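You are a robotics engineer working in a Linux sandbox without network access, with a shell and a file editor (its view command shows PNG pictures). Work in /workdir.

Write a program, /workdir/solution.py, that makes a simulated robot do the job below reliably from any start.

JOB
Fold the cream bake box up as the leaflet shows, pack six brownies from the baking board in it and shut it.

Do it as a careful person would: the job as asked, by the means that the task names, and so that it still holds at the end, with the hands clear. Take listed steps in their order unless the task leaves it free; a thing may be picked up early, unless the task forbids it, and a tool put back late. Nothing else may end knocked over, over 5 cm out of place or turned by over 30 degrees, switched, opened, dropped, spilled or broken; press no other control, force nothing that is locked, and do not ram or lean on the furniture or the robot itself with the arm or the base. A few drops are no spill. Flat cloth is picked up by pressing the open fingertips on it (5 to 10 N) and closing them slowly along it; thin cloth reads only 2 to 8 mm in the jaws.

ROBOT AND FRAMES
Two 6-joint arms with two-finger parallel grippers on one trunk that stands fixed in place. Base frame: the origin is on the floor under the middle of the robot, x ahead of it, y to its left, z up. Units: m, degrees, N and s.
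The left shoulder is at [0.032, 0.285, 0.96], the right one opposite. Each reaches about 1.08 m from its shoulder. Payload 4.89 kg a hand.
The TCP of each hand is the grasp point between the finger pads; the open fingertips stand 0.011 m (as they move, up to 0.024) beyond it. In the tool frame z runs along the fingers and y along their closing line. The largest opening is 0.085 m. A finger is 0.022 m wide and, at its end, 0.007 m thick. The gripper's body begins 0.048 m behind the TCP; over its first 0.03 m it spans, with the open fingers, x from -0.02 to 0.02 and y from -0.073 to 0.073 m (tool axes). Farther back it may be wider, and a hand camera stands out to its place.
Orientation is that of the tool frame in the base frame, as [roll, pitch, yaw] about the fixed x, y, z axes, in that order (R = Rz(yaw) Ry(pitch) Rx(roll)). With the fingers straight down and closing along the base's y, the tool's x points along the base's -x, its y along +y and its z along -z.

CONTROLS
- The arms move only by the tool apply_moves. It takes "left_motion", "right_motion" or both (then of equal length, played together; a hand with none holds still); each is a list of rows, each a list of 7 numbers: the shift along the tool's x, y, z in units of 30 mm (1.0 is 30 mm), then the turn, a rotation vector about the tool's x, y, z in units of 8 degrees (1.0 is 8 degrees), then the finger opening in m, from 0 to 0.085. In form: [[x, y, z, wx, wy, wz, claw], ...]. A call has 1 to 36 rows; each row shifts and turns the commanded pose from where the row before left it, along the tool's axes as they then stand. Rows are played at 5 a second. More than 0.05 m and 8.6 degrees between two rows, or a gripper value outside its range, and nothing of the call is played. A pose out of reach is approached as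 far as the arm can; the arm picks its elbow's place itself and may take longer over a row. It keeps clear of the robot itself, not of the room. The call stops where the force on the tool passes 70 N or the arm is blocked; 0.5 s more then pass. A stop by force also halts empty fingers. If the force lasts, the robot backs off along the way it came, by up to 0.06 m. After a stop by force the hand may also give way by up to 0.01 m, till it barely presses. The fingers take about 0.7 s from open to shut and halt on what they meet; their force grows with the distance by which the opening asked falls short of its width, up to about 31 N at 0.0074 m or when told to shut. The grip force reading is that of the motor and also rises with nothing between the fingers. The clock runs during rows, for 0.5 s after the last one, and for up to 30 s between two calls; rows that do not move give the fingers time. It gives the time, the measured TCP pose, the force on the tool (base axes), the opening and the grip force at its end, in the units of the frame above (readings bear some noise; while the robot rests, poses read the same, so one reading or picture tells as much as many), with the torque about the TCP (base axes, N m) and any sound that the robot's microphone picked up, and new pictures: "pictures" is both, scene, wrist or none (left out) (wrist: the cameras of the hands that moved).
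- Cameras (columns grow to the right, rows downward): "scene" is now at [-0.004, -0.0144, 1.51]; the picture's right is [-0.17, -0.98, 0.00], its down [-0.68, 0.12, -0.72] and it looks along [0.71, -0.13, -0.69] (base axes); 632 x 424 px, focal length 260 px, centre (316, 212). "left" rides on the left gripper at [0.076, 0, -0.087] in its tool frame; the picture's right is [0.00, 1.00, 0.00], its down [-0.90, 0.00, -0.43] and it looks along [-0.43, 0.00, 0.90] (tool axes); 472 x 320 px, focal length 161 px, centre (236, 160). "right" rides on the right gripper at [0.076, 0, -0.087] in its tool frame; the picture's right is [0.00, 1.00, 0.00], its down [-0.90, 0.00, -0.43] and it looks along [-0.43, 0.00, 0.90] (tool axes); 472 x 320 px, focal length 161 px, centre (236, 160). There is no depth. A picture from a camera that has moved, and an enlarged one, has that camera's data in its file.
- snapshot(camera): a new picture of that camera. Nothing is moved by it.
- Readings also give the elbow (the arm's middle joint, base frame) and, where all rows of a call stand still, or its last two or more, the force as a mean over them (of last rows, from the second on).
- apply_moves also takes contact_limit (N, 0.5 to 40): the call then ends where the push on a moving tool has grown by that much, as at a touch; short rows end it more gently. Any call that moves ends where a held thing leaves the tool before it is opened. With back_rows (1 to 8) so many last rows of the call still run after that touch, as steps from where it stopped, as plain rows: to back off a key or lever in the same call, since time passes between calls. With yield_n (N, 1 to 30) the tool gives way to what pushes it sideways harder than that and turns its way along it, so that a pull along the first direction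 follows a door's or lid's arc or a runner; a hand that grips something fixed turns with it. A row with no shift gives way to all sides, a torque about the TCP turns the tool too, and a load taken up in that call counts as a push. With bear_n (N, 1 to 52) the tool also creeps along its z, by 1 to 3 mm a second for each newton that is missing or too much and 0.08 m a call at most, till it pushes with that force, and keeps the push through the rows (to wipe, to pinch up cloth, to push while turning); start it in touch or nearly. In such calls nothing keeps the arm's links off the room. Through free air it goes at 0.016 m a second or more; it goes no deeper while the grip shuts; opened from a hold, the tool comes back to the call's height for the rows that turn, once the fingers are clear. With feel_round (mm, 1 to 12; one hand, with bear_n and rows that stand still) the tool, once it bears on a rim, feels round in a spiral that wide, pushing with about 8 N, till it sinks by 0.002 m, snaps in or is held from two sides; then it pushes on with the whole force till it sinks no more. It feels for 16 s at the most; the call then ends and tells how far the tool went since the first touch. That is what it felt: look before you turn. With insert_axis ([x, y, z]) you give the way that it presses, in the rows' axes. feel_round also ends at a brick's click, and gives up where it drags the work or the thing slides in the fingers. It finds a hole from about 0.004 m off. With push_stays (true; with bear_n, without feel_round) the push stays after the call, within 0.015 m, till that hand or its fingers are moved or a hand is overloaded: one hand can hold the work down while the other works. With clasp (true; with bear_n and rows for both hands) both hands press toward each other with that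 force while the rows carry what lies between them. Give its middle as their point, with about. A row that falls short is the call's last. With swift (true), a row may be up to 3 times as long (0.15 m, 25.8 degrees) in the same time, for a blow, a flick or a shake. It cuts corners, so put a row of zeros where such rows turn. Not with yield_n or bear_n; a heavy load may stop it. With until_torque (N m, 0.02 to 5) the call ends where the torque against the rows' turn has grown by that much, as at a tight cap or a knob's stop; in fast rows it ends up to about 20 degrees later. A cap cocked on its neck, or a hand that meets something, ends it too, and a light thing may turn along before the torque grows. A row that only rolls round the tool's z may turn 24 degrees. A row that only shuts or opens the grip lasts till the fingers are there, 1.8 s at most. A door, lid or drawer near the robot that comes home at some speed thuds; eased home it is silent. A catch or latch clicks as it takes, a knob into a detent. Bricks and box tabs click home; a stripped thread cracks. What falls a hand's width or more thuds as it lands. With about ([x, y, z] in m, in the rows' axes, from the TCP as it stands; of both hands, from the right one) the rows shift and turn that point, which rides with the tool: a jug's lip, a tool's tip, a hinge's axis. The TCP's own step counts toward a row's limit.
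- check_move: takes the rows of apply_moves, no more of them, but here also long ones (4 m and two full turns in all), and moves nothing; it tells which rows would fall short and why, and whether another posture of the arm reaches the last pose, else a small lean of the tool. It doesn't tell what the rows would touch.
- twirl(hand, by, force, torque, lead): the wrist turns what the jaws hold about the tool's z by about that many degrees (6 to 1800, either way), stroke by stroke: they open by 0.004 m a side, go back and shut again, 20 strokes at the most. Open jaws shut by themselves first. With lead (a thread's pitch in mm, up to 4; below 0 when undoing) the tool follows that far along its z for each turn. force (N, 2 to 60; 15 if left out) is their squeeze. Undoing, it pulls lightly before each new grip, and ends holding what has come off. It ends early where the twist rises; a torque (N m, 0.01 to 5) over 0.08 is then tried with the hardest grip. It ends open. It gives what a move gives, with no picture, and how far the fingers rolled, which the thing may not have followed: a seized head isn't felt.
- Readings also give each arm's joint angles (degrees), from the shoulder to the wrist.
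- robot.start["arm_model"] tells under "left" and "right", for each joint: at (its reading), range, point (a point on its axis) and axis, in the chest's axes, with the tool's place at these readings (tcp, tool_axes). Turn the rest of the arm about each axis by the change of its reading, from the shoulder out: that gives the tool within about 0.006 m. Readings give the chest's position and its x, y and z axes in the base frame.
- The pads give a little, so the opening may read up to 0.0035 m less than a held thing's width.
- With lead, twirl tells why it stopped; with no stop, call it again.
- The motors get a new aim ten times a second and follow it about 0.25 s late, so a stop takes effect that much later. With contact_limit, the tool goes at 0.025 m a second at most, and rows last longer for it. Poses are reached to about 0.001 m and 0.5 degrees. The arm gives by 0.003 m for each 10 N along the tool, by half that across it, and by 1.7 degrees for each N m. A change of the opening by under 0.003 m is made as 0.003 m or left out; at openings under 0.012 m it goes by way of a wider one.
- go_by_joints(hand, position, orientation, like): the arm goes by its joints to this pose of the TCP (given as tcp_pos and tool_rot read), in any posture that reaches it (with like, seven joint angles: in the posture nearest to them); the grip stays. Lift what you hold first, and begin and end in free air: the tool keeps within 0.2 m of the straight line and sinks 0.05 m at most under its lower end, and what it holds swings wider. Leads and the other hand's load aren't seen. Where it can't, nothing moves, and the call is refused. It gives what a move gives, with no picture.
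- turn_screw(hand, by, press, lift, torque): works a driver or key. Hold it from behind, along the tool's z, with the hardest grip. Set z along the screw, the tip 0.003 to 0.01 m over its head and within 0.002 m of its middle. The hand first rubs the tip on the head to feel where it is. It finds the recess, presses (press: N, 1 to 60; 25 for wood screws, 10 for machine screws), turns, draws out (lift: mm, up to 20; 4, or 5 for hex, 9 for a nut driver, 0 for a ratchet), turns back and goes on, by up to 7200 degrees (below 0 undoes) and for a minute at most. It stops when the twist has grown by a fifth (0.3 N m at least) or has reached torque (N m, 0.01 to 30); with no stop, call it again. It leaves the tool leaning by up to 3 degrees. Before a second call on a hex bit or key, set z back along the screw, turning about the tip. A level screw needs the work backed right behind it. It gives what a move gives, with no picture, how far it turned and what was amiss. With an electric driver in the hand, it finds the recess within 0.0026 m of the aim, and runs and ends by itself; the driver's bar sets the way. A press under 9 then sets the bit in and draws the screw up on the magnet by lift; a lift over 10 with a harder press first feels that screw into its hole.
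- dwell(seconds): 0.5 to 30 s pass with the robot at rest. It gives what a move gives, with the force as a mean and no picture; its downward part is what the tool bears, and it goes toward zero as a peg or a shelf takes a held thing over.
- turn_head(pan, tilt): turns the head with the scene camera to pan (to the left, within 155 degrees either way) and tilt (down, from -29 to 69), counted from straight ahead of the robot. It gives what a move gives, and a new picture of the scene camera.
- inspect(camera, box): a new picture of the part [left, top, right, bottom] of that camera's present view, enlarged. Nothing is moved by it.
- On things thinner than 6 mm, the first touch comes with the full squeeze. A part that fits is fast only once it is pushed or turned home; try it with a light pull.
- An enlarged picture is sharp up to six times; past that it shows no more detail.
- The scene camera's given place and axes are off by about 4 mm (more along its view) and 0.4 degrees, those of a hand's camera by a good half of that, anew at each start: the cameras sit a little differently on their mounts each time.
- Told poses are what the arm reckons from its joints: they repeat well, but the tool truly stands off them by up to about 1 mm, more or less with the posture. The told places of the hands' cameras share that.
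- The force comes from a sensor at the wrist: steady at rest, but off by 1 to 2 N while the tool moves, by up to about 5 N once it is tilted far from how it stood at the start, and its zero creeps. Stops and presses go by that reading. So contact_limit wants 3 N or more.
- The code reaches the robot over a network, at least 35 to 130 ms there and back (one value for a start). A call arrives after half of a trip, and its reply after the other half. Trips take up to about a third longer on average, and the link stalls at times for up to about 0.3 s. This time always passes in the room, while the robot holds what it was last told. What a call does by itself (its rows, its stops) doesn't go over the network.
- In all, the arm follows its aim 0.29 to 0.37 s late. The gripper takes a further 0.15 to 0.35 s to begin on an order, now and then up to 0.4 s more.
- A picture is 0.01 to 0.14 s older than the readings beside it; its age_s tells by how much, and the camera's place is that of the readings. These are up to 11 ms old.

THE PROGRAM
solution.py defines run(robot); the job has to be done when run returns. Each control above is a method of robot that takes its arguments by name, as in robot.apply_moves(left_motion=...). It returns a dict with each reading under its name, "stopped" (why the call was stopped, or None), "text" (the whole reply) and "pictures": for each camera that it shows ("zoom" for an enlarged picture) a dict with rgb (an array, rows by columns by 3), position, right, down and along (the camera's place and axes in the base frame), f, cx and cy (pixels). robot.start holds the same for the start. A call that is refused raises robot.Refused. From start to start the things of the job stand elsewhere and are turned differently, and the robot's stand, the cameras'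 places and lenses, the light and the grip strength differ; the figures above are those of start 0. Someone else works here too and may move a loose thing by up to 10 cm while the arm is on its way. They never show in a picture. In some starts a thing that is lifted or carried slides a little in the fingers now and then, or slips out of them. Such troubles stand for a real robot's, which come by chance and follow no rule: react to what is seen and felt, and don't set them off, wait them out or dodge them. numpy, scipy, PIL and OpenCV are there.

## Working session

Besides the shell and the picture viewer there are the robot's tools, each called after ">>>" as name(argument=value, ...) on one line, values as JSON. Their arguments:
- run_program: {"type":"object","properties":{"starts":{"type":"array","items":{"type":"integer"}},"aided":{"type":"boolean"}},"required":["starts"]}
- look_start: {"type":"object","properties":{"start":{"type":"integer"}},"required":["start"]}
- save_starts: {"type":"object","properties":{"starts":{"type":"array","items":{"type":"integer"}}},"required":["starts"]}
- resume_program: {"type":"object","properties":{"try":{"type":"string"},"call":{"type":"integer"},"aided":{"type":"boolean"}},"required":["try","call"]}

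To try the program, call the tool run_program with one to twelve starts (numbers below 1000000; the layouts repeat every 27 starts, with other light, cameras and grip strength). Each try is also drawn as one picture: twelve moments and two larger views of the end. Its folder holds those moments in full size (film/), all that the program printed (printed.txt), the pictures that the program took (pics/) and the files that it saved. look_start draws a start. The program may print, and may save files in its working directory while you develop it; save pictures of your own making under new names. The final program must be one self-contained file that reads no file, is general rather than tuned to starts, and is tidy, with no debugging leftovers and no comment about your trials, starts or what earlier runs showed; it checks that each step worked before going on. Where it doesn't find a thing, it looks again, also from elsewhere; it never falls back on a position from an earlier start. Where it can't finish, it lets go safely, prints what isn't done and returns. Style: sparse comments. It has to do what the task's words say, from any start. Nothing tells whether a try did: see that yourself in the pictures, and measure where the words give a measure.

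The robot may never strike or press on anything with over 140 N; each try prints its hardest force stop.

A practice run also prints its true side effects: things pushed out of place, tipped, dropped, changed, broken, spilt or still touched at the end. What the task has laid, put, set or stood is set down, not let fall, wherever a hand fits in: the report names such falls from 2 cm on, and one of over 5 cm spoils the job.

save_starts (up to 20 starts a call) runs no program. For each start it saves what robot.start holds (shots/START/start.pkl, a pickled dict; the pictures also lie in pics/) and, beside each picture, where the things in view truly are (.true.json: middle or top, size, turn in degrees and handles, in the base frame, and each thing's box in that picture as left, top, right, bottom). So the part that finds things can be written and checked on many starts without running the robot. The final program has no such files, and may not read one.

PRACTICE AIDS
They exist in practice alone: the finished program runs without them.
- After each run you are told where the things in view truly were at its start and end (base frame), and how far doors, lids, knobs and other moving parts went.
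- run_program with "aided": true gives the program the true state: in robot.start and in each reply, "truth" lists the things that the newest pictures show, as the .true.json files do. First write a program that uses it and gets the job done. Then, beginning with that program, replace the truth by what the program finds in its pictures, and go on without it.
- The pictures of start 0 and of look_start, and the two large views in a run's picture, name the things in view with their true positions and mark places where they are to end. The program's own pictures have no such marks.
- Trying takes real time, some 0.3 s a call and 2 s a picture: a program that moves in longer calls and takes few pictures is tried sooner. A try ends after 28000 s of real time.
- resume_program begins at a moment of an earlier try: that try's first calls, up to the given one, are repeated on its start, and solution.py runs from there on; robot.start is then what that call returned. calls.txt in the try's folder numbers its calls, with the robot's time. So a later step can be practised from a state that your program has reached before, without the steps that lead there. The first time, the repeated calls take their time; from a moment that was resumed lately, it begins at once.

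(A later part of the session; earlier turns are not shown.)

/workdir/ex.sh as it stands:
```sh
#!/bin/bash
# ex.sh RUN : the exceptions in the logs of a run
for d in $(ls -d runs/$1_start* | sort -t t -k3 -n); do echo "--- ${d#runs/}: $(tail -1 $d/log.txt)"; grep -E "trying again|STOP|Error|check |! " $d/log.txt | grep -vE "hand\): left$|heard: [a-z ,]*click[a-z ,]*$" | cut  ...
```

```bash
cd /workdir; N=9 bash ex.sh 052
```

```text
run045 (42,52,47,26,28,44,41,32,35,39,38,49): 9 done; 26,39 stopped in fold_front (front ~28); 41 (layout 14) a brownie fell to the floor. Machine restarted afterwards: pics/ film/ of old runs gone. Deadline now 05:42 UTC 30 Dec
045/41 cause: held check false negative -> parked with brownie -> jaws opened at rest. FIX: always set down; decide by look after release
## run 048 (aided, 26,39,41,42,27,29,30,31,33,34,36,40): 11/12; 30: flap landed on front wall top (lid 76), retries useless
--- 052_start37: == end #264 t=478 real=726
moving the box: the box has been moved; trying again
folding an ear: the box has been moved; trying again
moving the box: the box has been moved; trying again
STOP fold_ears Trouble('folding an ear did not work')
--- 052_start43: == end #562 t=938 real=1391
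folding an ear: the box has been moved; trying again
moving the box: the box has been moved; trying again
locking the front wall: the box has been moved; trying again
   #395 ! stopped in row 7 (right hand): the force on the tool changed by as much as was asked; the commanded pose now lies on the row's line, as far 
packing: no brownie that can be packed is to be seen; trying again
packing: no brownie that can be packed is to be seen; trying again
packing: no brownie that can be packed is to be seen; trying again
packing: no brownie that can be packed is to be seen; trying again
packing: no brownie that can be packed is to be seen; trying again
--- 052_start45: == end #549 t=1060 real=1596
locking the front wall: the box has been moved; trying again
locking the front wall: the box has been moved; trying again
locking the front wall: the box has been moved; trying again
   #361 ! stopped in row 7 (right hand): the force on the tool changed by as much as was asked; the commanded pose now lies on the row's line, as far 
   #477 ! stopped in row 7 (right hand): the force on the tool changed by as much as was asked; the commanded pose now lies on the row's line, as far 
--- 052_start46: == end #629 t=1095 real=1546
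folding a side: the box has been moved; trying again
folding an ear: the box has been moved; trying again
locking the front wall: the box has been moved; trying again
packing: there is no way to take a brownie into the box; trying again
packing: there is no way to take a brownie into the box; trying again
packing: there is no way to take a brownie into the box; trying again
packing: there is no way to take a brownie into the box; trying again
packing: there is no way to take a brownie into the box; trying again
packing: there is no way to take a brownie into the box; trying again
--- 052_start48: == end #540 t=1058 real=1597
locking the front wall: the box has been moved; trying again
locking the front wall: the box has been moved; trying again
locking the front wall: the box has been moved; trying again
--- 052_start50: == end #587 t=1092 real=1713
folding a side: the box has been moved; trying again
moving the box: the box has been moved; trying again
moving the box: the box has been moved; trying again
   #366 ! stopped in row 7 (right hand): the force on the tool changed by as much as was asked; the commanded pose now lies on the row's line, as far 
   #440 ! stopped in row 7 (right hand): the force on the tool changed by as much as was asked; the commanded pose now lies on the row's line, as far 
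   #557 ! stopped in row 6 (right hand): the force on the tool changed by as much as was asked; the commanded pose now lies on the row's line, as far 
shutting the lid: stopped in row 6 (right hand): the force on the tool changed by as much as was asked; the commanded pose now lies on the row's line,
```

```bash
cd /workdir; cat faults.py; cat lg.sh ex.sh dev.sh build.sh; wc -l src/*
```

```text
RNG=None; PLAN={}
_init=Job.__init__
def init(j,robot):
    global RNG
    _init(j,robot); RNG=np.random.default_rng(int(robot.start['pictures']['scene']['rgb'].sum())+SALT if 'scene' in robot.start.get('pictures',{}) else SALT)
    PLAN.update(move=set(RNG.choice(np.arange(1,16),3,replace=False).tolist()),n=0,forget=int(RNG.integers(1,6)),drop=int(RNG.integers(0,9)),board=int(RNG.integers(1,9)),nb=0,seat=RNG.random()<.6,busy=False)
    print('PLAN',PLAN)
Job.__init__=init
_ap=Job.approach
def approach(j,ways):
    if not PLAN['busy'] and not j.hands.pressing:
        PLAN['n']+=1
        if PLAN['n'] in PLAN['move']:
            PLAN['busy']=True; saved=dict(j.box); u=j.table.local(j.frame.origin)
            try:
                flat=max(j.box[s] for s in SIDES)<60
                goal=j.table.child(np.clip(u[0]+RNG.uniform(-40,60),20 if not flat else 120,max(u[0],200)),u[1]+RNG.uniform(30,80),j.box['yaw']-j.table.yaw+(0 if flat else RNG.uniform(-20,20)))
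                print('FAULT move',PLAN['n'],traceback.extract_stack()[-2].name,goal.origin-j.frame.origin,round(goal.yaw-j.box['yaw']))
                (j.drag if flat else j.carry)(goal)
            except Trouble as e: print('  fault failed',e); j.let_go()
            j.box=saved; PLAN['busy']=False
    return _ap(j,ways)
Job.approach=approach
_bp=Job.board_pictures
def board_pictures(j):
    PLAN['nb']+=1
    for k,(p,g,r) in enumerate(_bp(j)):
        if PLAN['nb']==PLAN['board'] and p.camera=='scene': print('FAULT board'); continue
        yield p,g,r
Job.board_pictures=board_pictures
_np=Job.note_packed
def note_packed(j,b):
    if len(j.packed)==PLAN['forget']: PLAN['forget']=-1; print('FAULT forget'); return
    _np(j,b)
Job.note_packed=note_packed
_lw=Job.lower
def lower(j,hand,spot,lean,across):
    if len(j.packed)==PLAN['drop']:
        PLAN['drop']=-1; print('FAULT drop'); a=j.hands.aim[hand]; b=a+vec(*RNG.uniform(-22,22,2),0)
        j.hands.go({hand:[b,b.opened(70),b.opened(70),b.opened(70),b.opened(70),a]})
    _lw(j,hand,spot,lean,across)
Job.lower=lower
_st=seat_stroke
def seat_stroke(box,*a):
    if PLAN['seat'] and not PLAN.get('sq'): return [p+25*UP for p in _st(box,*a)]
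    return _st(box,*a)
_sq=squeeze_stroke
def squeeze_stroke(*a):
    if not PLAN.get('sq'): print('FAULT seat')
    PLAN['sq']=1; return _sq(*a)
#!/bin/bash
# lg.sh run_dir : log without the settled hinges
sed -E 's/ e[LR][fb]=(8[5-9]|9[0-4])(\/(8[5-9]|9[0-4]))?//g; s/ s[LR]=(8[6-9]|9[0-4])(\/(8[6-9]|9[0-4]))?//g; s/stopped in row/row/; s/; the commanded pose is now the measured one//' runs/$1/log.txt | cut -c1-${W:-230}
#!/bin/bash
# ex.sh RUN : the exceptions in the logs of a run
for d in $(ls -d runs/$1_start* | sort -t t -k3 -n); do echo "--- ${d#runs/}: $(tail -1 $d/log.txt)"; grep -E "trying again|STOP|Error|check |! " $d/log.txt | grep -vE "hand\): left$|heard: [a-z ,]*click[a-z ,]*$" | cut -c1-${W:-150} | head -${N:-8}; done
#!/bin/bash
# dev.sh LAST [run_dir stage]  -> solution.py with the development layer
R=None; [ -n "$2" ] && R=$(grep "^{'k': $3," $(find runs/$2 -name states.txt) | tail -1)
printf "LAST=$1\nVERBOSE=${V:-1}\nRESUME=%s\n" "$R" > /tmp/cfg.py; echo "$X" >> /tmp/cfg.py
sh build.sh dbg.py /tmp/cfg.py; [ -n "$2" ] && echo "$R" | cut -c1-30; true
#!/bin/sh
cat src/a_geometry.py src/b_vision.py src/c_robot.py src/d_strokes.py src/e_job.py src/f_pack.py "$@" > ${OUT:-solution.py}; python3 -m py_compile ${OUT:-solution.py}
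  110 src/a_geometry.py
  450 src/b_vision.py
  190 src/c_robot.py
  184 src/d_strokes.py
  558 src/e_job.py
  269 src/f_pack.py
 1761 total
```

```bash
cd /workdir; cat src/a_geometry.py src/c_robot.py
```

```text
"""Fold the bake box, pack six brownies in it and shut it. Lengths are in mm, angles in degrees."""
import contextlib
import functools
import itertools
import re

import cv2
import numpy as np
from scipy.spatial.transform import Rotation

LEFT, RIGHT = 'left', 'right'
HANDS = (LEFT, RIGHT)
OTHER = {LEFT: RIGHT, RIGHT: LEFT}
SIDE = {LEFT: 1, RIGHT: -1}
X, Y, UP = np.eye(3)
DOWN = np.diag([-1.0, 1.0, -1.0])


class Trouble(Exception):
    """A step did not go as planned."""


def vec(*values):
    return np.array(values, float)


def unit(v):
    return np.asarray(v, float) / np.linalg.norm(v, axis=-1, keepdims=True)


def sin(angle):
    return np.sin(np.radians(angle))


def cos(angle):
    return np.cos(np.radians(angle))


def wrap(angle, period=360):
    return (angle + period / 2) % period - period / 2


def span(start, end, step):
    return np.linspace(start, end, int(abs(end - start) / step) + 2)[1:]


def turn(axis, angle):
    x, y, z = axis
    k = np.array([[0, -z, y], [z, 0, -x], [-y, x, 0]]) / np.sqrt(x * x + y * y + z * z)
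    return np.eye(3) + sin(angle) * k + (1 - cos(angle)) * k @ k


def axes(along, closing):
    z = unit(along)
    y = unit(closing - z * (z @ closing))
    return np.column_stack([np.cross(y, z), y, z])


def finger_reach(gap):
    """How far the fingertips stand beyond the TCP."""
    return np.sqrt(57.5 ** 2 - (gap / 2 - 5.5) ** 2) - 33


class Pose:
    """A tool pose with the finger gap, and the pace (mm a row) at which the hand goes there."""

    def __init__(self, p, R, gap, pace=45):
        self.p, self.R, self.gap, self.pace = np.asarray(p, float), R, float(gap), pace

    def __add__(self, shift):
        return Pose(self.p + shift, self.R, self.gap, self.pace)

    def opened(self, gap):
        return Pose(self.p, self.R, gap, self.pace)

    def rolled(self):
        return Pose(self.p, self.R * (-1, -1, 1), self.gap, self.pace)


class Frame:
    def __init__(self, x, y, z, yaw):
        self.origin, self.yaw, self.R = vec(x, y, z), yaw, turn(UP, yaw)

    def world(self, points):
        return self.origin + np.asarray(points, float) @ self.R.T

    def local(self, points):
        return (np.asarray(points, float) - self.origin) @ self.R

    def child(self, x, y, yaw):
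        return Frame(*self.world((x, y, 0)), self.yaw + yaw)

    def tool(self, tip, R, gap=0):
        """The pose that puts the fingertips at tip; tip and R are given in this frame."""
        R = self.R @ R
        return Pose(self.world(tip) - R[:, 2] * finger_reach(gap), R, gap)


def slow(pace, poses):
    return [Pose(pose.p, pose.R, pose.gap, pace) for pose in poses]


def between(a, b, step, angle):
    swing = Rotation.from_matrix(a.R.T @ b.R).as_rotvec()
    rows = max(np.linalg.norm(b.p - a.p) / step, np.degrees(np.linalg.norm(swing)) / angle)
    parts = np.linspace(0, 1, max(1, int(np.ceil(rows - 1e-6))) + 1)[1:]
    turns = Rotation.from_rotvec(np.outer(parts, swing)).as_matrix()
    return [Pose(a.p + (b.p - a.p) * t, a.R @ R, b.gap) for t, R in zip(parts, turns)]


# ---------------------------------------------------------------- arms and cameras

JOINTS = [0, 1, 3, 4, 5, 6]
ROWS = 36
HAND_CAMERA = vec(76, 0, -87)
REST = {LEFT: Pose((520, 580, 1020), DOWN, 0), RIGHT: Pose((500, -600, 1020), DOWN, 0)}
BALL = unit([(x, y, z) for x in (-1, 0, 1) for y in (-1, 0, 1) for z in (-1, 0, 1) if x or y or z])


class Arm:
    """One arm's kinematics, with a margin at the ends of its joints."""

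    def __init__(self, model, chest):
        self.zero = vec(*model['at'])[JOINTS]
        self.limits = np.array(model['range'])[JOINTS] + np.outer([5, 5, 16, 5, 5, 7], [1, -1])
        self.points = (np.array(model['point'])[JOINTS] + chest) * 1000
        self.axes = unit(np.array(model['axis'])[JOINTS])
        self.tcp = (vec(*model['tcp']) + chest) * 1000
        self.tool = Rotation.from_matrix(np.transpose(model['tool_axes'])).as_matrix()

    def forward(self, joints):
        R, shift, points, directions = np.eye(3), np.zeros(3), [], []
        turns = Rotation.from_rotvec(self.axes * (joints - self.zero)[:, None], degrees=True).as_matrix()
        for point, axis, step in zip(self.points, self.axes, turns):
            points.append(R @ point + shift)
            directions.append(R @ axis)
            R = R @ step
            shift = points[-1] - R @ point
        return R @ self.tcp + shift, R @ self.tool, np.array(points), np.array(directions)

    def follows(self, joints, path, clear):
        """Whether the arm can follow the path, with its wrist joints only in places that are clear."""
        last, wrists = Pose(*self.forward(joints)[:2], 0), []
        for goal in path:
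            for pose in between(last, goal, 60, 15):
                for _ in range(12):
                    p, R, points, directions = self.forward(joints)
                    miss = np.r_[(pose.p - p) / 300, Rotation.from_matrix(pose.R @ R.T).as_rotvec()]
                    if np.abs(miss).max() < 3e-3:
                        break
                    slope = np.vstack([np.cross(directions, p - points).T / 300, directions.T])
                    step = slope.T @ np.linalg.solve(slope @ slope.T + 1e-4 * np.eye(6), miss)
                    joints = np.clip(joints + np.degrees(step) * min(1, 0.4 / np.abs(step).max()), *self.limits.T)
                else:
                    return False
                wrists += list(points[3:5])
            last = goal
        return clear(np.array(wrists))


def finger_solids(pose):
    """Corner points of convex solids that cover a gripper's fingers and their links."""
    half, tip = pose.gap / 2, finger_reach(pose.gap)
    fingers = [(12, half - 1, half + 8, tip + 1), (12, half - 1, half + 15, tip - 38)]
    links = [(20, half - 4, half + 18, tip - 38), (20, 0, half / 2 + 56, -66), (20, 0, 45, -76)]
    return [np.array([(s * x, side * y, z) for x, *ys, z in levels for y in ys for s in (-1, 1)]) @ pose.R.T + pose.p
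            for levels in (fingers, links) for side in (-1, 1)]


def hand_gap(pose, points):
    """Roughly how far the points keep from the gripper and its camera."""
    local = (points - pose.p) @ pose.R
    back, levels = finger_reach(pose.gap) - local[:, 2], (0, 37, 38, 51, 87)
    width = np.interp(back, levels, (11, 11, 20, 20, 20))
    thickness = np.interp(back, levels, vec(7, 13, 18, 32, 61) + pose.gap / 2 * vec(1, 1, 1, 0.85, 0.3))
    gripper = np.max([np.abs(local[:, 0]) - width, np.abs(local[:, 1]) - thickness, -back], axis=0)
    return min(gripper.min(), np.linalg.norm(local - HAND_CAMERA, axis=1).min() - 28)


class Hands:
    def __init__(self, robot, clear):
        self.robot, self.reply, self.clear = robot, robot.start, clear
        self.arms = {hand: Arm(robot.start['arm_model'][hand], robot.start['chest position']) for hand in HANDS}
        self.aim = {hand: self.pose(hand) for hand in HANDS}
        self.rest_joints = {}
        self.pressing = {}
        self.laden = None
        self.clicks = 0

    def pose(self, hand):
        R = Rotation.from_euler('xyz', self.reply[hand + '_tool_rot'], degrees=True).as_matrix()
        gap = np.clip(self.reply[hand + '_finger_gap'] * 1000, 0, 85)
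        return Pose(vec(*self.reply[hand + '_tcp_pos']) * 1000, R, gap)

    def force(self, hand):
        return vec(*self.reply[hand + '_wrist_force'])

    def joints(self, hand):
        return vec(*self.reply[hand + '_joint angles'])[JOINTS]

    def solids(self, hand):
        pose, points = self.pose(hand), self.arms[hand].forward(self.joints(hand))[2]
        palm, stalk, lens = pose.p + np.array([(0, 0, -110), (30, 0, -95), (85, 0, -100)]) @ pose.R.T
        limbs = [(*points[2:4], 55), (*points[3:5], 62), (*points[4:6], 62), (points[5], palm, 48), (stalk, lens, 28)]
        return finger_solids(pose) + [np.vstack([a + BALL * radius, b + BALL * radius]) for a, b, radius in limbs]

    def rows(self, hand, path):
        rows = []
        for a, b in zip([self.aim[hand], *path], path):
            swing = Rotation.from_matrix(a.R.T @ b.R).as_rotvec(degrees=True)
            rows.append([float(value) for value in (*a.R.T @ (b.p - a.p) / 30, *swing / 8, b.gap / 1000)])
        return rows

    def could(self, hand, path):
        """Whether the arm could follow the path from its rest pose."""
        return self.arms[hand].follows(self.rest_joints[hand], path, self.clear)

    def allowed(self, *turns):
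        """Whether the robot finds no fault with these (hand, path) turns, made one after the other."""
        rows = {hand: [] for hand, _ in turns}
        for k, (hand, path) in enumerate(turns):
            room = (ROWS - len(rows[hand])) // (len(turns) - k)
            steps = self.rows(hand, [path[int(i)] for i in np.linspace(0, len(path) - 1, min(len(path), room))])
            for other in rows:
                rows[other] += steps if other == hand else [[0.0] * 6 + (rows[other] or steps)[-1][6:]] * len(steps)
        try:
            return 'fall short' not in self.robot.check_move(**{hand + '_motion': rows[hand] for hand in rows})['text']
        except self.robot.Refused:
            return True

    def can(self, hand, path):
        """Whether the arm can follow the path from where it is."""
        return self.arms[hand].follows(self.joints(hand), path, self.clear) and self.allowed((hand, path))

    def go(self, paths, guard=None):
        """Play the hands' paths together. A guarded move is slow and takes a touch of `guard` newtons for a mishap."""
        rows = {}
        for hand, path in {**{hand: [pose] for hand, pose in self.pressing.items()}, **paths}.items():
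            rows[hand] = [pose for a, b in zip([self.aim[hand], *path], path)
                          for pose in between(a, b, b.pace, min(8, 0.57 * b.pace))]
        count = max(map(len, rows.values()))
        rows = {hand: path + path[-1:] * (count - len(path)) for hand, path in rows.items()}
        for first in range(0, count, ROWS):
            part = {hand: path[first:first + ROWS] for hand, path in rows.items()}
            motions = {hand + '_motion': self.rows(hand, path) for hand, path in part.items()}
            self.reply = self.robot.apply_moves(**motions, **({'contact_limit': guard} if guard else {}))
            self.clicks += sum(line.count('click') for line in re.findall(r'heard:.*', self.reply['text']))
            self.aim.update({hand: path[-1] for hand, path in part.items()})
            why = self.reply['stopped']
            if not why and 'out of reach' not in self.reply['text']:
                continue
            stop = re.search(r'row (\d+)', self.reply['text'])
            row = min(int(stop.group(1)) if stop else 1, len(next(iter(part.values())))) - 1
            for hand, path in part.items():
                if why or hand in paths:
                    self.aim[hand] = self.pose(hand).opened(path[row].gap)
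            if not why or 'left the tool' not in why:
                raise Trouble(why or 'a pose was out of reach')
            if self.laden:
                raise Trouble('a held thing left the fingers')
            return self.go({hand: path[first + row:] for hand, path in rows.items()}, guard)

    def way_home(self, hand, start, gap):
        """From start to the rest pose; round the longer way where the shorter would wind the wrist to its end."""
        rest = REST[hand].opened(gap)
        midway = start.R @ Rotation.from_rotvec(Rotation.from_matrix(start.R.T @ rest.R).as_rotvec() / 2).as_matrix()
        unwound = self.arms[hand].forward((self.joints(hand) + self.rest_joints[hand]) / 2)[1]
        return [rest] if np.trace(midway.T @ unwound) > 1 else [Pose((start.p + rest.p) / 2, unwound, gap), rest]

    def swing_home(self, hand):
        """Go to the rest pose joint by joint."""
        position, like = (REST[hand].p / 1000).tolist(), np.insert(self.rest_joints[hand], 2, 0).tolist()
        self.reply = self.robot.go_by_joints(hand=hand, position=position, orientation=[180, 0, 180], like=like)
        self.aim[hand] = self.pose(hand).opened(self.aim[hand].gap)


class Eyes:
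    def __init__(self, robot, hands):
        self.robot, self.hands = robot, hands
        self.mounts = {camera: np.zeros(6) for camera in ('scene', *HANDS)}
        self.wide = None

    def picture(self, data, camera):
        return Picture(data, self.mounts[camera], [solid for hand in HANDS for solid in self.hands.solids(hand)])

    def snap(self, camera):
        picture = self.picture(self.robot.snapshot(camera=camera)['pictures'][camera], camera)
        if camera == 'scene':
            self.wide = picture
        return picture

    def zoom(self, points, margin):
        """The scene camera's enlarged view of these points and margin mm around them."""
        pixels = self.wide.project(points[:, None] + BALL * margin).reshape(-1, 2)
        low = np.clip(pixels.min(0), 0, self.wide.size - 20)
        high = np.clip(pixels.max(0), low + 20, self.wide.size)
        reply = self.robot.inspect(camera='scene', box=[int(value) for value in (*low, *high)])
        return self.picture(reply['pictures']['zoom'], 'scene')
```

```bash
cd /workdir; sed -n 1,400p src/e_job.py
```

```text
# ---------------------------------------------------------------- ways to make each fold
# Each gives (hand, stroke) pairs, the best first. A hand works on its own side of the box.

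def either_way(stroke, toward):
    """The stroke with the hand camera on one side and on the other, the one facing `toward` first."""
    return sorted((stroke, [pose.rolled() for pose in stroke]), key=lambda way: -way[0].R[:, 0] @ toward)


def side_of(box, table, hand):
    """The sign of the box's x on this hand's side."""
    return 1 if SIDE[hand] * box.R[:, 0] @ table.R[:, 1] > 0 else -1


def pin_ways(box, table, hand, at):
    for tilt, swing in ((25, 0), (35, 0), (35, 25), (35, -25)):
        toward = table.R @ turn(UP, swing * SIDE[hand]) @ Y * SIDE[hand]
        yield hand, either_way(press_stroke(box, at, toward @ box.R, tilt, 44, 16), UP)[0]


def first_side_ways(box, table, along, top):
    stroke = crease_stroke(box, (-86.5, along), -X, 51.5, top, 25)
    return [(hand, way) for hand in HANDS for way in either_way(stroke, -SIDE[hand] * table.R[:, 1])]


def crease_ways(box, table, s, *crease):
    hand = max(HANDS, key=lambda hand: s * side_of(box, table, hand))
    return [(hand, way) for way in either_way(crease_stroke(box, *crease), -table.R[:, 0])]


def ear_ways(box, table, s, t):
    hand = max(HANDS, key=lambda hand: s * side_of(box, table, hand))
    return [(hand, way) for way in either_way(ear_stroke(box, s, t), -table.R[:, 0])]


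def lift_ways(box, table, hinge, out, *lift):
    return [(hand, way) for rise in (42, 54) for hand in (RIGHT, LEFT) for way in either_way(
        lift_stroke(box, hinge, out, side_of(box, table, hand) * X, rise, *lift), -table.R[:, 0])]


def twist_ways(box, table, front):
    return [(hand, way) for hand in (RIGHT, LEFT) for lean in (20, 0)
            for way in either_way(twist_stroke(box, front, -lean * side_of(box, table, hand)), -box.R[:, 0])]


def roll_ways(box, table):
    return [(hand, way) for hand in (RIGHT, LEFT) for lean in (15, 0)
            for way in either_way(roll_stroke(box, -lean * side_of(box, table, hand)), -box.R[:, 0])]


# ---------------------------------------------------------------- the job

DEPTH = 378
SQUEEZE = 4.5
FLAP_ROOM = -69
PACKED = {'z': TABLE + 3}
LOW, HIGH = TABLE + 42, TABLE + 67
TRAY_PIN, LID_PIN, LIFT_PIN = (0, 27, 3), (0, 208, 3), (0, -5, 3)
SIDES = [('side', s) for s in (-1, 1)]
WINGS = [('wing', s) for s in (-1, 1)]
LID_RANGES = {'back': (10, 95), 'lid': (-10, 95), **dict.fromkeys(WINGS, (10, 95))}
EARS = [('ear', s, t) for s in (-1, 1) for t in (1, -1)]


def gap_to(points, state, size):
    return np.linalg.norm(np.maximum(np.abs(frame_of(state).local(points)[..., :2]) - vec(*size) / 2, 0), axis=-1).min()


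def apart(a, b):
    """How far the box's far corners lie apart in two states."""
    return distance(a, b) + 2.5 * abs(wrap(a['yaw'] - b['yaw']))


def overbend(attempt):
    return min(168 + 5 * attempt, 178)


def inside(brownie):
    return brownie['z'] == PACKED['z']


class Job:
    def __init__(self, robot):
        self.robot = robot
        self.hands = Hands(robot, self.clears)
        self.eyes = Eyes(robot, self.hands)
        self.box = {'x': 820.0, 'y': 120.0, 'z': TABLE, 'yaw': 0.0, **{hinge: 0.0 for hinge in CARD.hinges}}
        self.loose, self.former, self.unknown, self.close = set(), {}, {}, None
        self.table = self.board = self.stand = self.pinned_at = None
        self.brownies, self.packed = [], []
        self.lid_home = False

    @property
    def frame(self):
        return frame_of(self.box)

    # ---- moving

    def clears(self, wrists):
        """Whether an arm's wrist joints keep clear of the table and of what lies on it."""
        if not self.board:
            return wrists[:, 2].min() > TABLE + 120
        depth, _, height = self.table.local(wrists).T
        low = wrists[height < 115]
        return np.hypot(np.minimum(depth, 0), height).min() > 79 and (not len(low) or self.clearance(low) > 70)

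    def raised(self, pose):
        height = max(CARD.points(self.box)[:, 2].max() + 55, TABLE + 110)
        return Pose(pose.p + UP * max(0, height - pose.p[2]), pose.R, pose.gap)

    def park(self, *hands):
        ups = {hand: self.raised(self.hands.aim[hand]) for hand in hands or HANDS if hand not in self.hands.pressing}
        self.hands.go({hand: [up, *self.hands.way_home(hand, up, up.gap)] for hand, up in ups.items()})

    def from_air(self, stroke):
        return [self.raised(stroke[0]), *stroke]

    def could(self, hand, stroke):
        return self.hands.could(hand, self.from_air(stroke))

    def route(self, hand, stroke):
        """A way through free air to the start of a stroke that the arm can then follow, or None."""
        up, entry = self.raised(self.hands.aim[hand]), stroke[0]
        for detour in ([], self.hands.way_home(hand, up, entry.gap)):
            route = [up, up.opened(entry.gap), *detour, self.raised(entry), entry]
            if self.hands.can(hand, route + stroke[1:]):
                return route

    def reach(self, ways):
        """Go to the start of the first way that can be followed; returns its hand and the rest of its stroke."""
        for hand, stroke in ways:
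            route = self.route(hand, stroke)
            if route:
                self.hands.go({hand: route})
                return hand, stroke[1:]
        raise Trouble('the place is out of reach')

    def approach(self, ways):
        """Like reach, and make sure that the box has not been moved meanwhile."""
        way = self.reach(ways)
        self.check_box()
        return way

    def let_go(self):
        """Open any hold, draw the hands back along their fingers and bring them to rest."""
        hands = self.hands
        hands.pressing, hands.laden = {}, None
        for hand in HANDS:
            aim = hands.aim[hand]
            if aim.p[2] < self.raised(aim).p[2]:
                loosened = aim.opened(max(aim.gap, 20) if hands.pose(hand).gap > aim.gap + 1.5 else aim.gap)
                with contextlib.suppress(Trouble):
                    hands.go({hand: slow(12, [loosened, loosened + aim.R[:, 2] * -45])})
        for hand in HANDS:
            try:
                self.park(hand)
            except Trouble:
                hands.swing_home(hand)

    def unpin(self):
        hands, self.hands.pressing = list(self.hands.pressing), {}
        for hand in hands:
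            self.hands.go({hand: slow(15, [self.hands.aim[hand] + 30 * UP])})
        self.park()

    def teams(self, box, ways, at):
        """The ways for one hand to hold the card down at this place that let the other make the fold."""
        for hand, stroke in ways(box):
            if self.could(hand, stroke):
                for holder, pin in pin_ways(box, self.table, OTHER[hand], at):
                    turns = (holder, self.from_air(pin)), (hand, self.from_air(stroke))
                    if self.could(holder, pin) and self.hands.allowed(*turns):
                        yield holder, pin

    def can_fold(self, ways, at):
        return lambda box: any(self.teams(box, ways, at))

    def pin(self, ways, at):
        """Hold the card down with one hand so that the other can fold it; first move the box if it stands badly."""
        self.unpin()
        if self.stand and not (self.stands_well() and any(self.teams(self.frame, ways, at))):
            self.move_box(*self.stand, [self.can_fold(ways, at)])
        hand, (near, pressed) = self.approach(self.teams(self.frame, ways, at))
        self.hands.go({hand: [near]}, guard=7)
        free = self.hands.force(hand)[2]
        self.hands.go({hand: [pressed]})
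        self.hands.pressing, self.pinned_at = {hand: pressed}, at
        if self.hands.force(hand)[2] - free < 12:
            raise Trouble('the card is not held down')
        self.check_box()

    def fold(self, ways, at, *expected):
        """Make one stroke on the pinned card, then measure the hinges that it has moved."""
        def free_ways():
            return [(hand, stroke) for hand, stroke in ways(self.frame) if hand not in self.hands.pressing]

        if not (self.hands.pressing and self.pinned_at == at and any(self.route(*way) for way in free_ways())):
            self.pin(ways, at)
        hand, stroke = self.reach(free_ways())
        self.expect(*expected)
        self.hands.go({hand: stroke})
        self.park()
        self.look()

    def repeat(self, what, done, step, tries=5):
        """Do a step till it has worked."""
        for attempt in range(tries):
            if done():
                return
            try:
                step(attempt)
            except Trouble as trouble:
                print(f'{what}: {trouble}; trying again')
                self.let_go()
                self.look()
        if not done():
            raise Trouble(f'{what} did not work')

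    # ---- looking

    def view(self, hand, point, roll, height):
        """A picture from the hand's camera over a point, or None if it cannot get there."""
        toward = unit((self.hands.arms[hand].points[0] - point) * (1, 1, 0))
        turns = [turn(np.cross(UP, toward), lean) @ turn(UP, roll) @ DOWN for lean in (0, 12, 24, 36)]
        sight = HAND_CAMERA + vec(-0.1, 0, 1) * height
        try:
            self.reach([(hand, [Pose(point - R @ sight, R, 0)]) for R in turns])
        except Trouble:
            return None
        return self.eyes.snap(hand)

    def zoom(self, margin):
        return self.eyes.zoom(np.vstack(CARD.polygons(self.box)), margin)

    def from_above(self, point, height):
        """One hand camera's picture of this point, if either hand gets there."""
        self.unpin()
        picture = next(filter(None, (self.view(hand, point, 0, height) for hand in (RIGHT, LEFT))), None)
        self.park()
        return [picture] if picture else []

    def box_pictures(self):
        """Ever wider and other views of the box, each with the distance within which to search it."""
        near = self.from_above(self.frame.world(self.close), 220) if self.close else []
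        yield [self.zoom(30), *near], 0
        self.park()
        yield [self.zoom(130)], 130
        self.unpin()
        yield [self.zoom(320)], 320
        yield [*self.from_above(self.frame.origin, 340), self.zoom(150)], 150

    def expect(self, angles, unknown, close=None):
        """Note where a stroke is to leave these hinges. The next look searches the unknown ones
        through their ranges, and sees the place `close` from near by."""
        self.former, self.unknown, self.close = {hinge: self.box[hinge] for hinge in angles}, unknown, close
        self.box.update(angles)
        self.loose.update(angles)

    def find_box(self, pictures, reach):
        guesses = [self.box, {**self.box, **self.former}] if self.former else [self.box]
        guesses += [search_card(guess, pictures[0], reach) for guess in guesses if reach]
        return max((locate_card(guess, pictures, self.loose, self.unknown) for guess in guesses),
                   key=lambda result: merit(result[0], pictures))

    def look(self):
        """Find the box and the angles of its hinges."""
        for pictures, reach in self.box_pictures():
            state, support = self.find_box(pictures, reach)
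            if support > (0.7 if reach else 0.82):
                self.box, self.former, self.unknown, self.close = state, {}, {}, None
                return
        raise Trouble('the box is not to be seen')

    def box_in_place(self):
        state, support = self.find_box([self.zoom(30)], 0)
        if support < 0.85:
            state, support = self.find_box([self.zoom(110)], 110)
        return support > 0.55 and apart(state, self.box) < 5

    def check_box(self):
        if not self.box_in_place():
            raise Trouble('the box has been moved')

    def find_blank(self, mounts, pictures=()):
        """Fit the flat blank and these cameras' mounts to each other."""
        state, support = fit(CARD, card_look, self.box, [self.zoom(40), *pictures], {'x': 30, 'y': 30, 'yaw': 10},
                             (24, 18, 12, 8, 6, 4, 2.5, 2.5), mounts)
        if support > 0.75:
            self.box = state
        return support > 0.75

    def calibrate(self):
        """Find the blank and correct all three cameras on it."""
        mounts = [(self.eyes.mounts['scene'], vec(4, 4, 10, 0.4, 0.4, 0.4))]
        mounts += [(self.eyes.mounts[hand], vec(2.3, 2.3, 5, 0.25, 0.25, 0.25)) for hand in HANDS]
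        pan, tilt = self.robot.start['head pan, tilt']
        for extra in (0, 0, 0, 20, -20):
            if extra:
                self.robot.turn_head(pan=pan + extra, tilt=tilt)
            for mount, _ in mounts:
                mount[:] = 0
            self.box = search_card(self.box, self.eyes.snap('scene'), 320)
            if self.find_blank(mounts[:1]):
                pictures = []
                for hand, along in ((LEFT, 250), (RIGHT, -130)):
                    point = self.frame.world((0, along, 0))
                    pictures += [self.view(hand, point, *view) for view in ((-65, 300), (0, 170), (65, 300))]
                    self.park()
                if self.box_in_place() and self.find_blank(mounts, filter(None, pictures)):
                    return
        raise Trouble('the blank is not to be seen')

    def floor_at(self, point):
        if np.abs(self.frame.local(point)[:2]).max() < 86:
            return TABLE + 3
        return TABLE + 10 * (gap_to(point, self.board, (150, 250)) == 0)

    def board_pictures(self):
        """Views of the places where the board may be, each with a guess and the distance within which to search."""
        self.park()
        wide = self.eyes.snap('scene')
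        guesses = [self.board] if self.board else []
        guesses += [at_frame(self.box, self.table.child(200, along, 0)) for along in (-300, 300)]
        for guess in guesses:
            board, share = find_board(wide, guess, 260, self.box)
            if share > 0.45:
                yield self.eyes.zoom(np.vstack(BOARD.polygons(board)), 110), board, 24
        for guess in guesses:
            yield from ((picture, guess, 200) for picture in self.from_above(frame_of(guess).origin, 340))

    def find_goods(self):
        """Find the board and the brownies on it and around it."""
        for picture, guess, reach in self.board_pictures():
            board, share = find_board(picture, guess, reach, self.box)
            if share > 0.35:
                self.board = board
                picture.brown[picture.cover(CARD.polygons(self.box))] = 0
                self.brownies = find_brownies(picture, self.table, self.floor_at)[:6 - len(self.packed)]
                return
        raise Trouble('the baking board is not to be seen')

    def survey(self):
        self.hands.go({hand: [REST[hand]] for hand in HANDS})
        self.hands.rest_joints = {hand: self.hands.joints(hand) for hand in HANDS}
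        self.calibrate()
        guess = Frame(self.box['x'] - 130, self.box['y'], TABLE, 0)
        rough, _ = find_table_edge(self.eyes.snap('scene'), guess, 190, 60, 5)
        edge, clear = find_table_edge(self.eyes.zoom(rough.world([(0, -300, 0), (0, 300, 0)]), 40), rough, 10, 2, 1)
        if clear < 0.04:
            raise Trouble("the table's edge is not to be seen")
        self.table = edge.child(0, edge.local((600, 40, TABLE))[1], 0)
        self.find_goods()

    # ---- moving the box

    def clearance(self, points):
        gaps = [gap_to(points, state, (43, 52)) for state in self.brownies]
        return min([gap_to(points, self.board, (150, 250)), *gaps])

    def station(self, depth, yaw, folds=()):
        """A place along the table's edge that leaves room for the hands and lets them make these folds."""
        outline = self.frame.local(CARD.points(self.box))
        ears = vec(*[(x, y, 0) for x in (-225, -180, 180, 225) for y in range(70, 190, 10)])
        places = [place for place in (self.table.child(depth, along, yaw) for along in range(-100, 500, 20))
                  if self.clearance(place.world(outline)) > 25
                  and (yaw > -45 or all(gap_to(place.world(ears), state, (43, 52)) > 0 for state in self.brownies))
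                  and self.table.local(place.origin)[1] > self.table.local(frame_of(self.board).origin)[1]]
        best = -1, None
        for place in sorted(places, key=lambda place: abs(self.table.local(place.origin)[1]))[:16]:
            count = sum(bool(fold(place)) for fold in folds)
            if count > best[0]:
                best = count, place
            if count == len(folds):
                break
        if not best[1]:
            raise Trouble('there is no room for the box')
        return best[1]

    def way_to(self, goal):
        """The frames through which the box slides to goal, clear of the things on the table."""
        start, table = self.frame, self.table
        outline = start.local(CARD.points(self.box))[::3]
        a, b, swing = table.local(start.origin), table.local(goal.origin), wrap(goal.yaw - start.yaw)
        deepest = max(DEPTH, table.local(start.world(outline))[:, 0].max())
        room = min(12, self.clearance(start.world(outline)))
        frames = []
        for t in span(0, 1, 1 / max(abs(swing) / 6, np.linalg.norm(b - a) / 20, 1)):
            (depth, along, _), yaw = a + (b - a) * t, start.yaw + swing * t - table.yaw
            depth -= max(0, table.local(table.child(depth, along, yaw).world(outline))[:, 0].max() - deepest)
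            places = [table.child(depth, along + extra, yaw) for extra in range(0, 200, 4)]
            frames.append(next((place for place in places if self.clearance(place.world(outline)) >= room), places[0]))
        return frames

    def drag(self, goal):
        """Slide the flat blank under two fingertips."""
        def ways():
            frames, toward = self.way_to(Frame(*goal.origin, self.box['yaw'])), -self.table.R[:, 0] @ self.frame.R
            for tilt, hand in itertools.product((0, 15, 30), HANDS):
                hover, near, pressed = press_stroke(self.frame, (10, 30, 3), toward, tilt, 70, 5)
                slide = slow(12, [pressed + 1.05 * (frame.origin - self.frame.origin) for frame in frames])
                yield from ((hand, way) for way in either_way([hover, near, pressed, *slide], -X))
```

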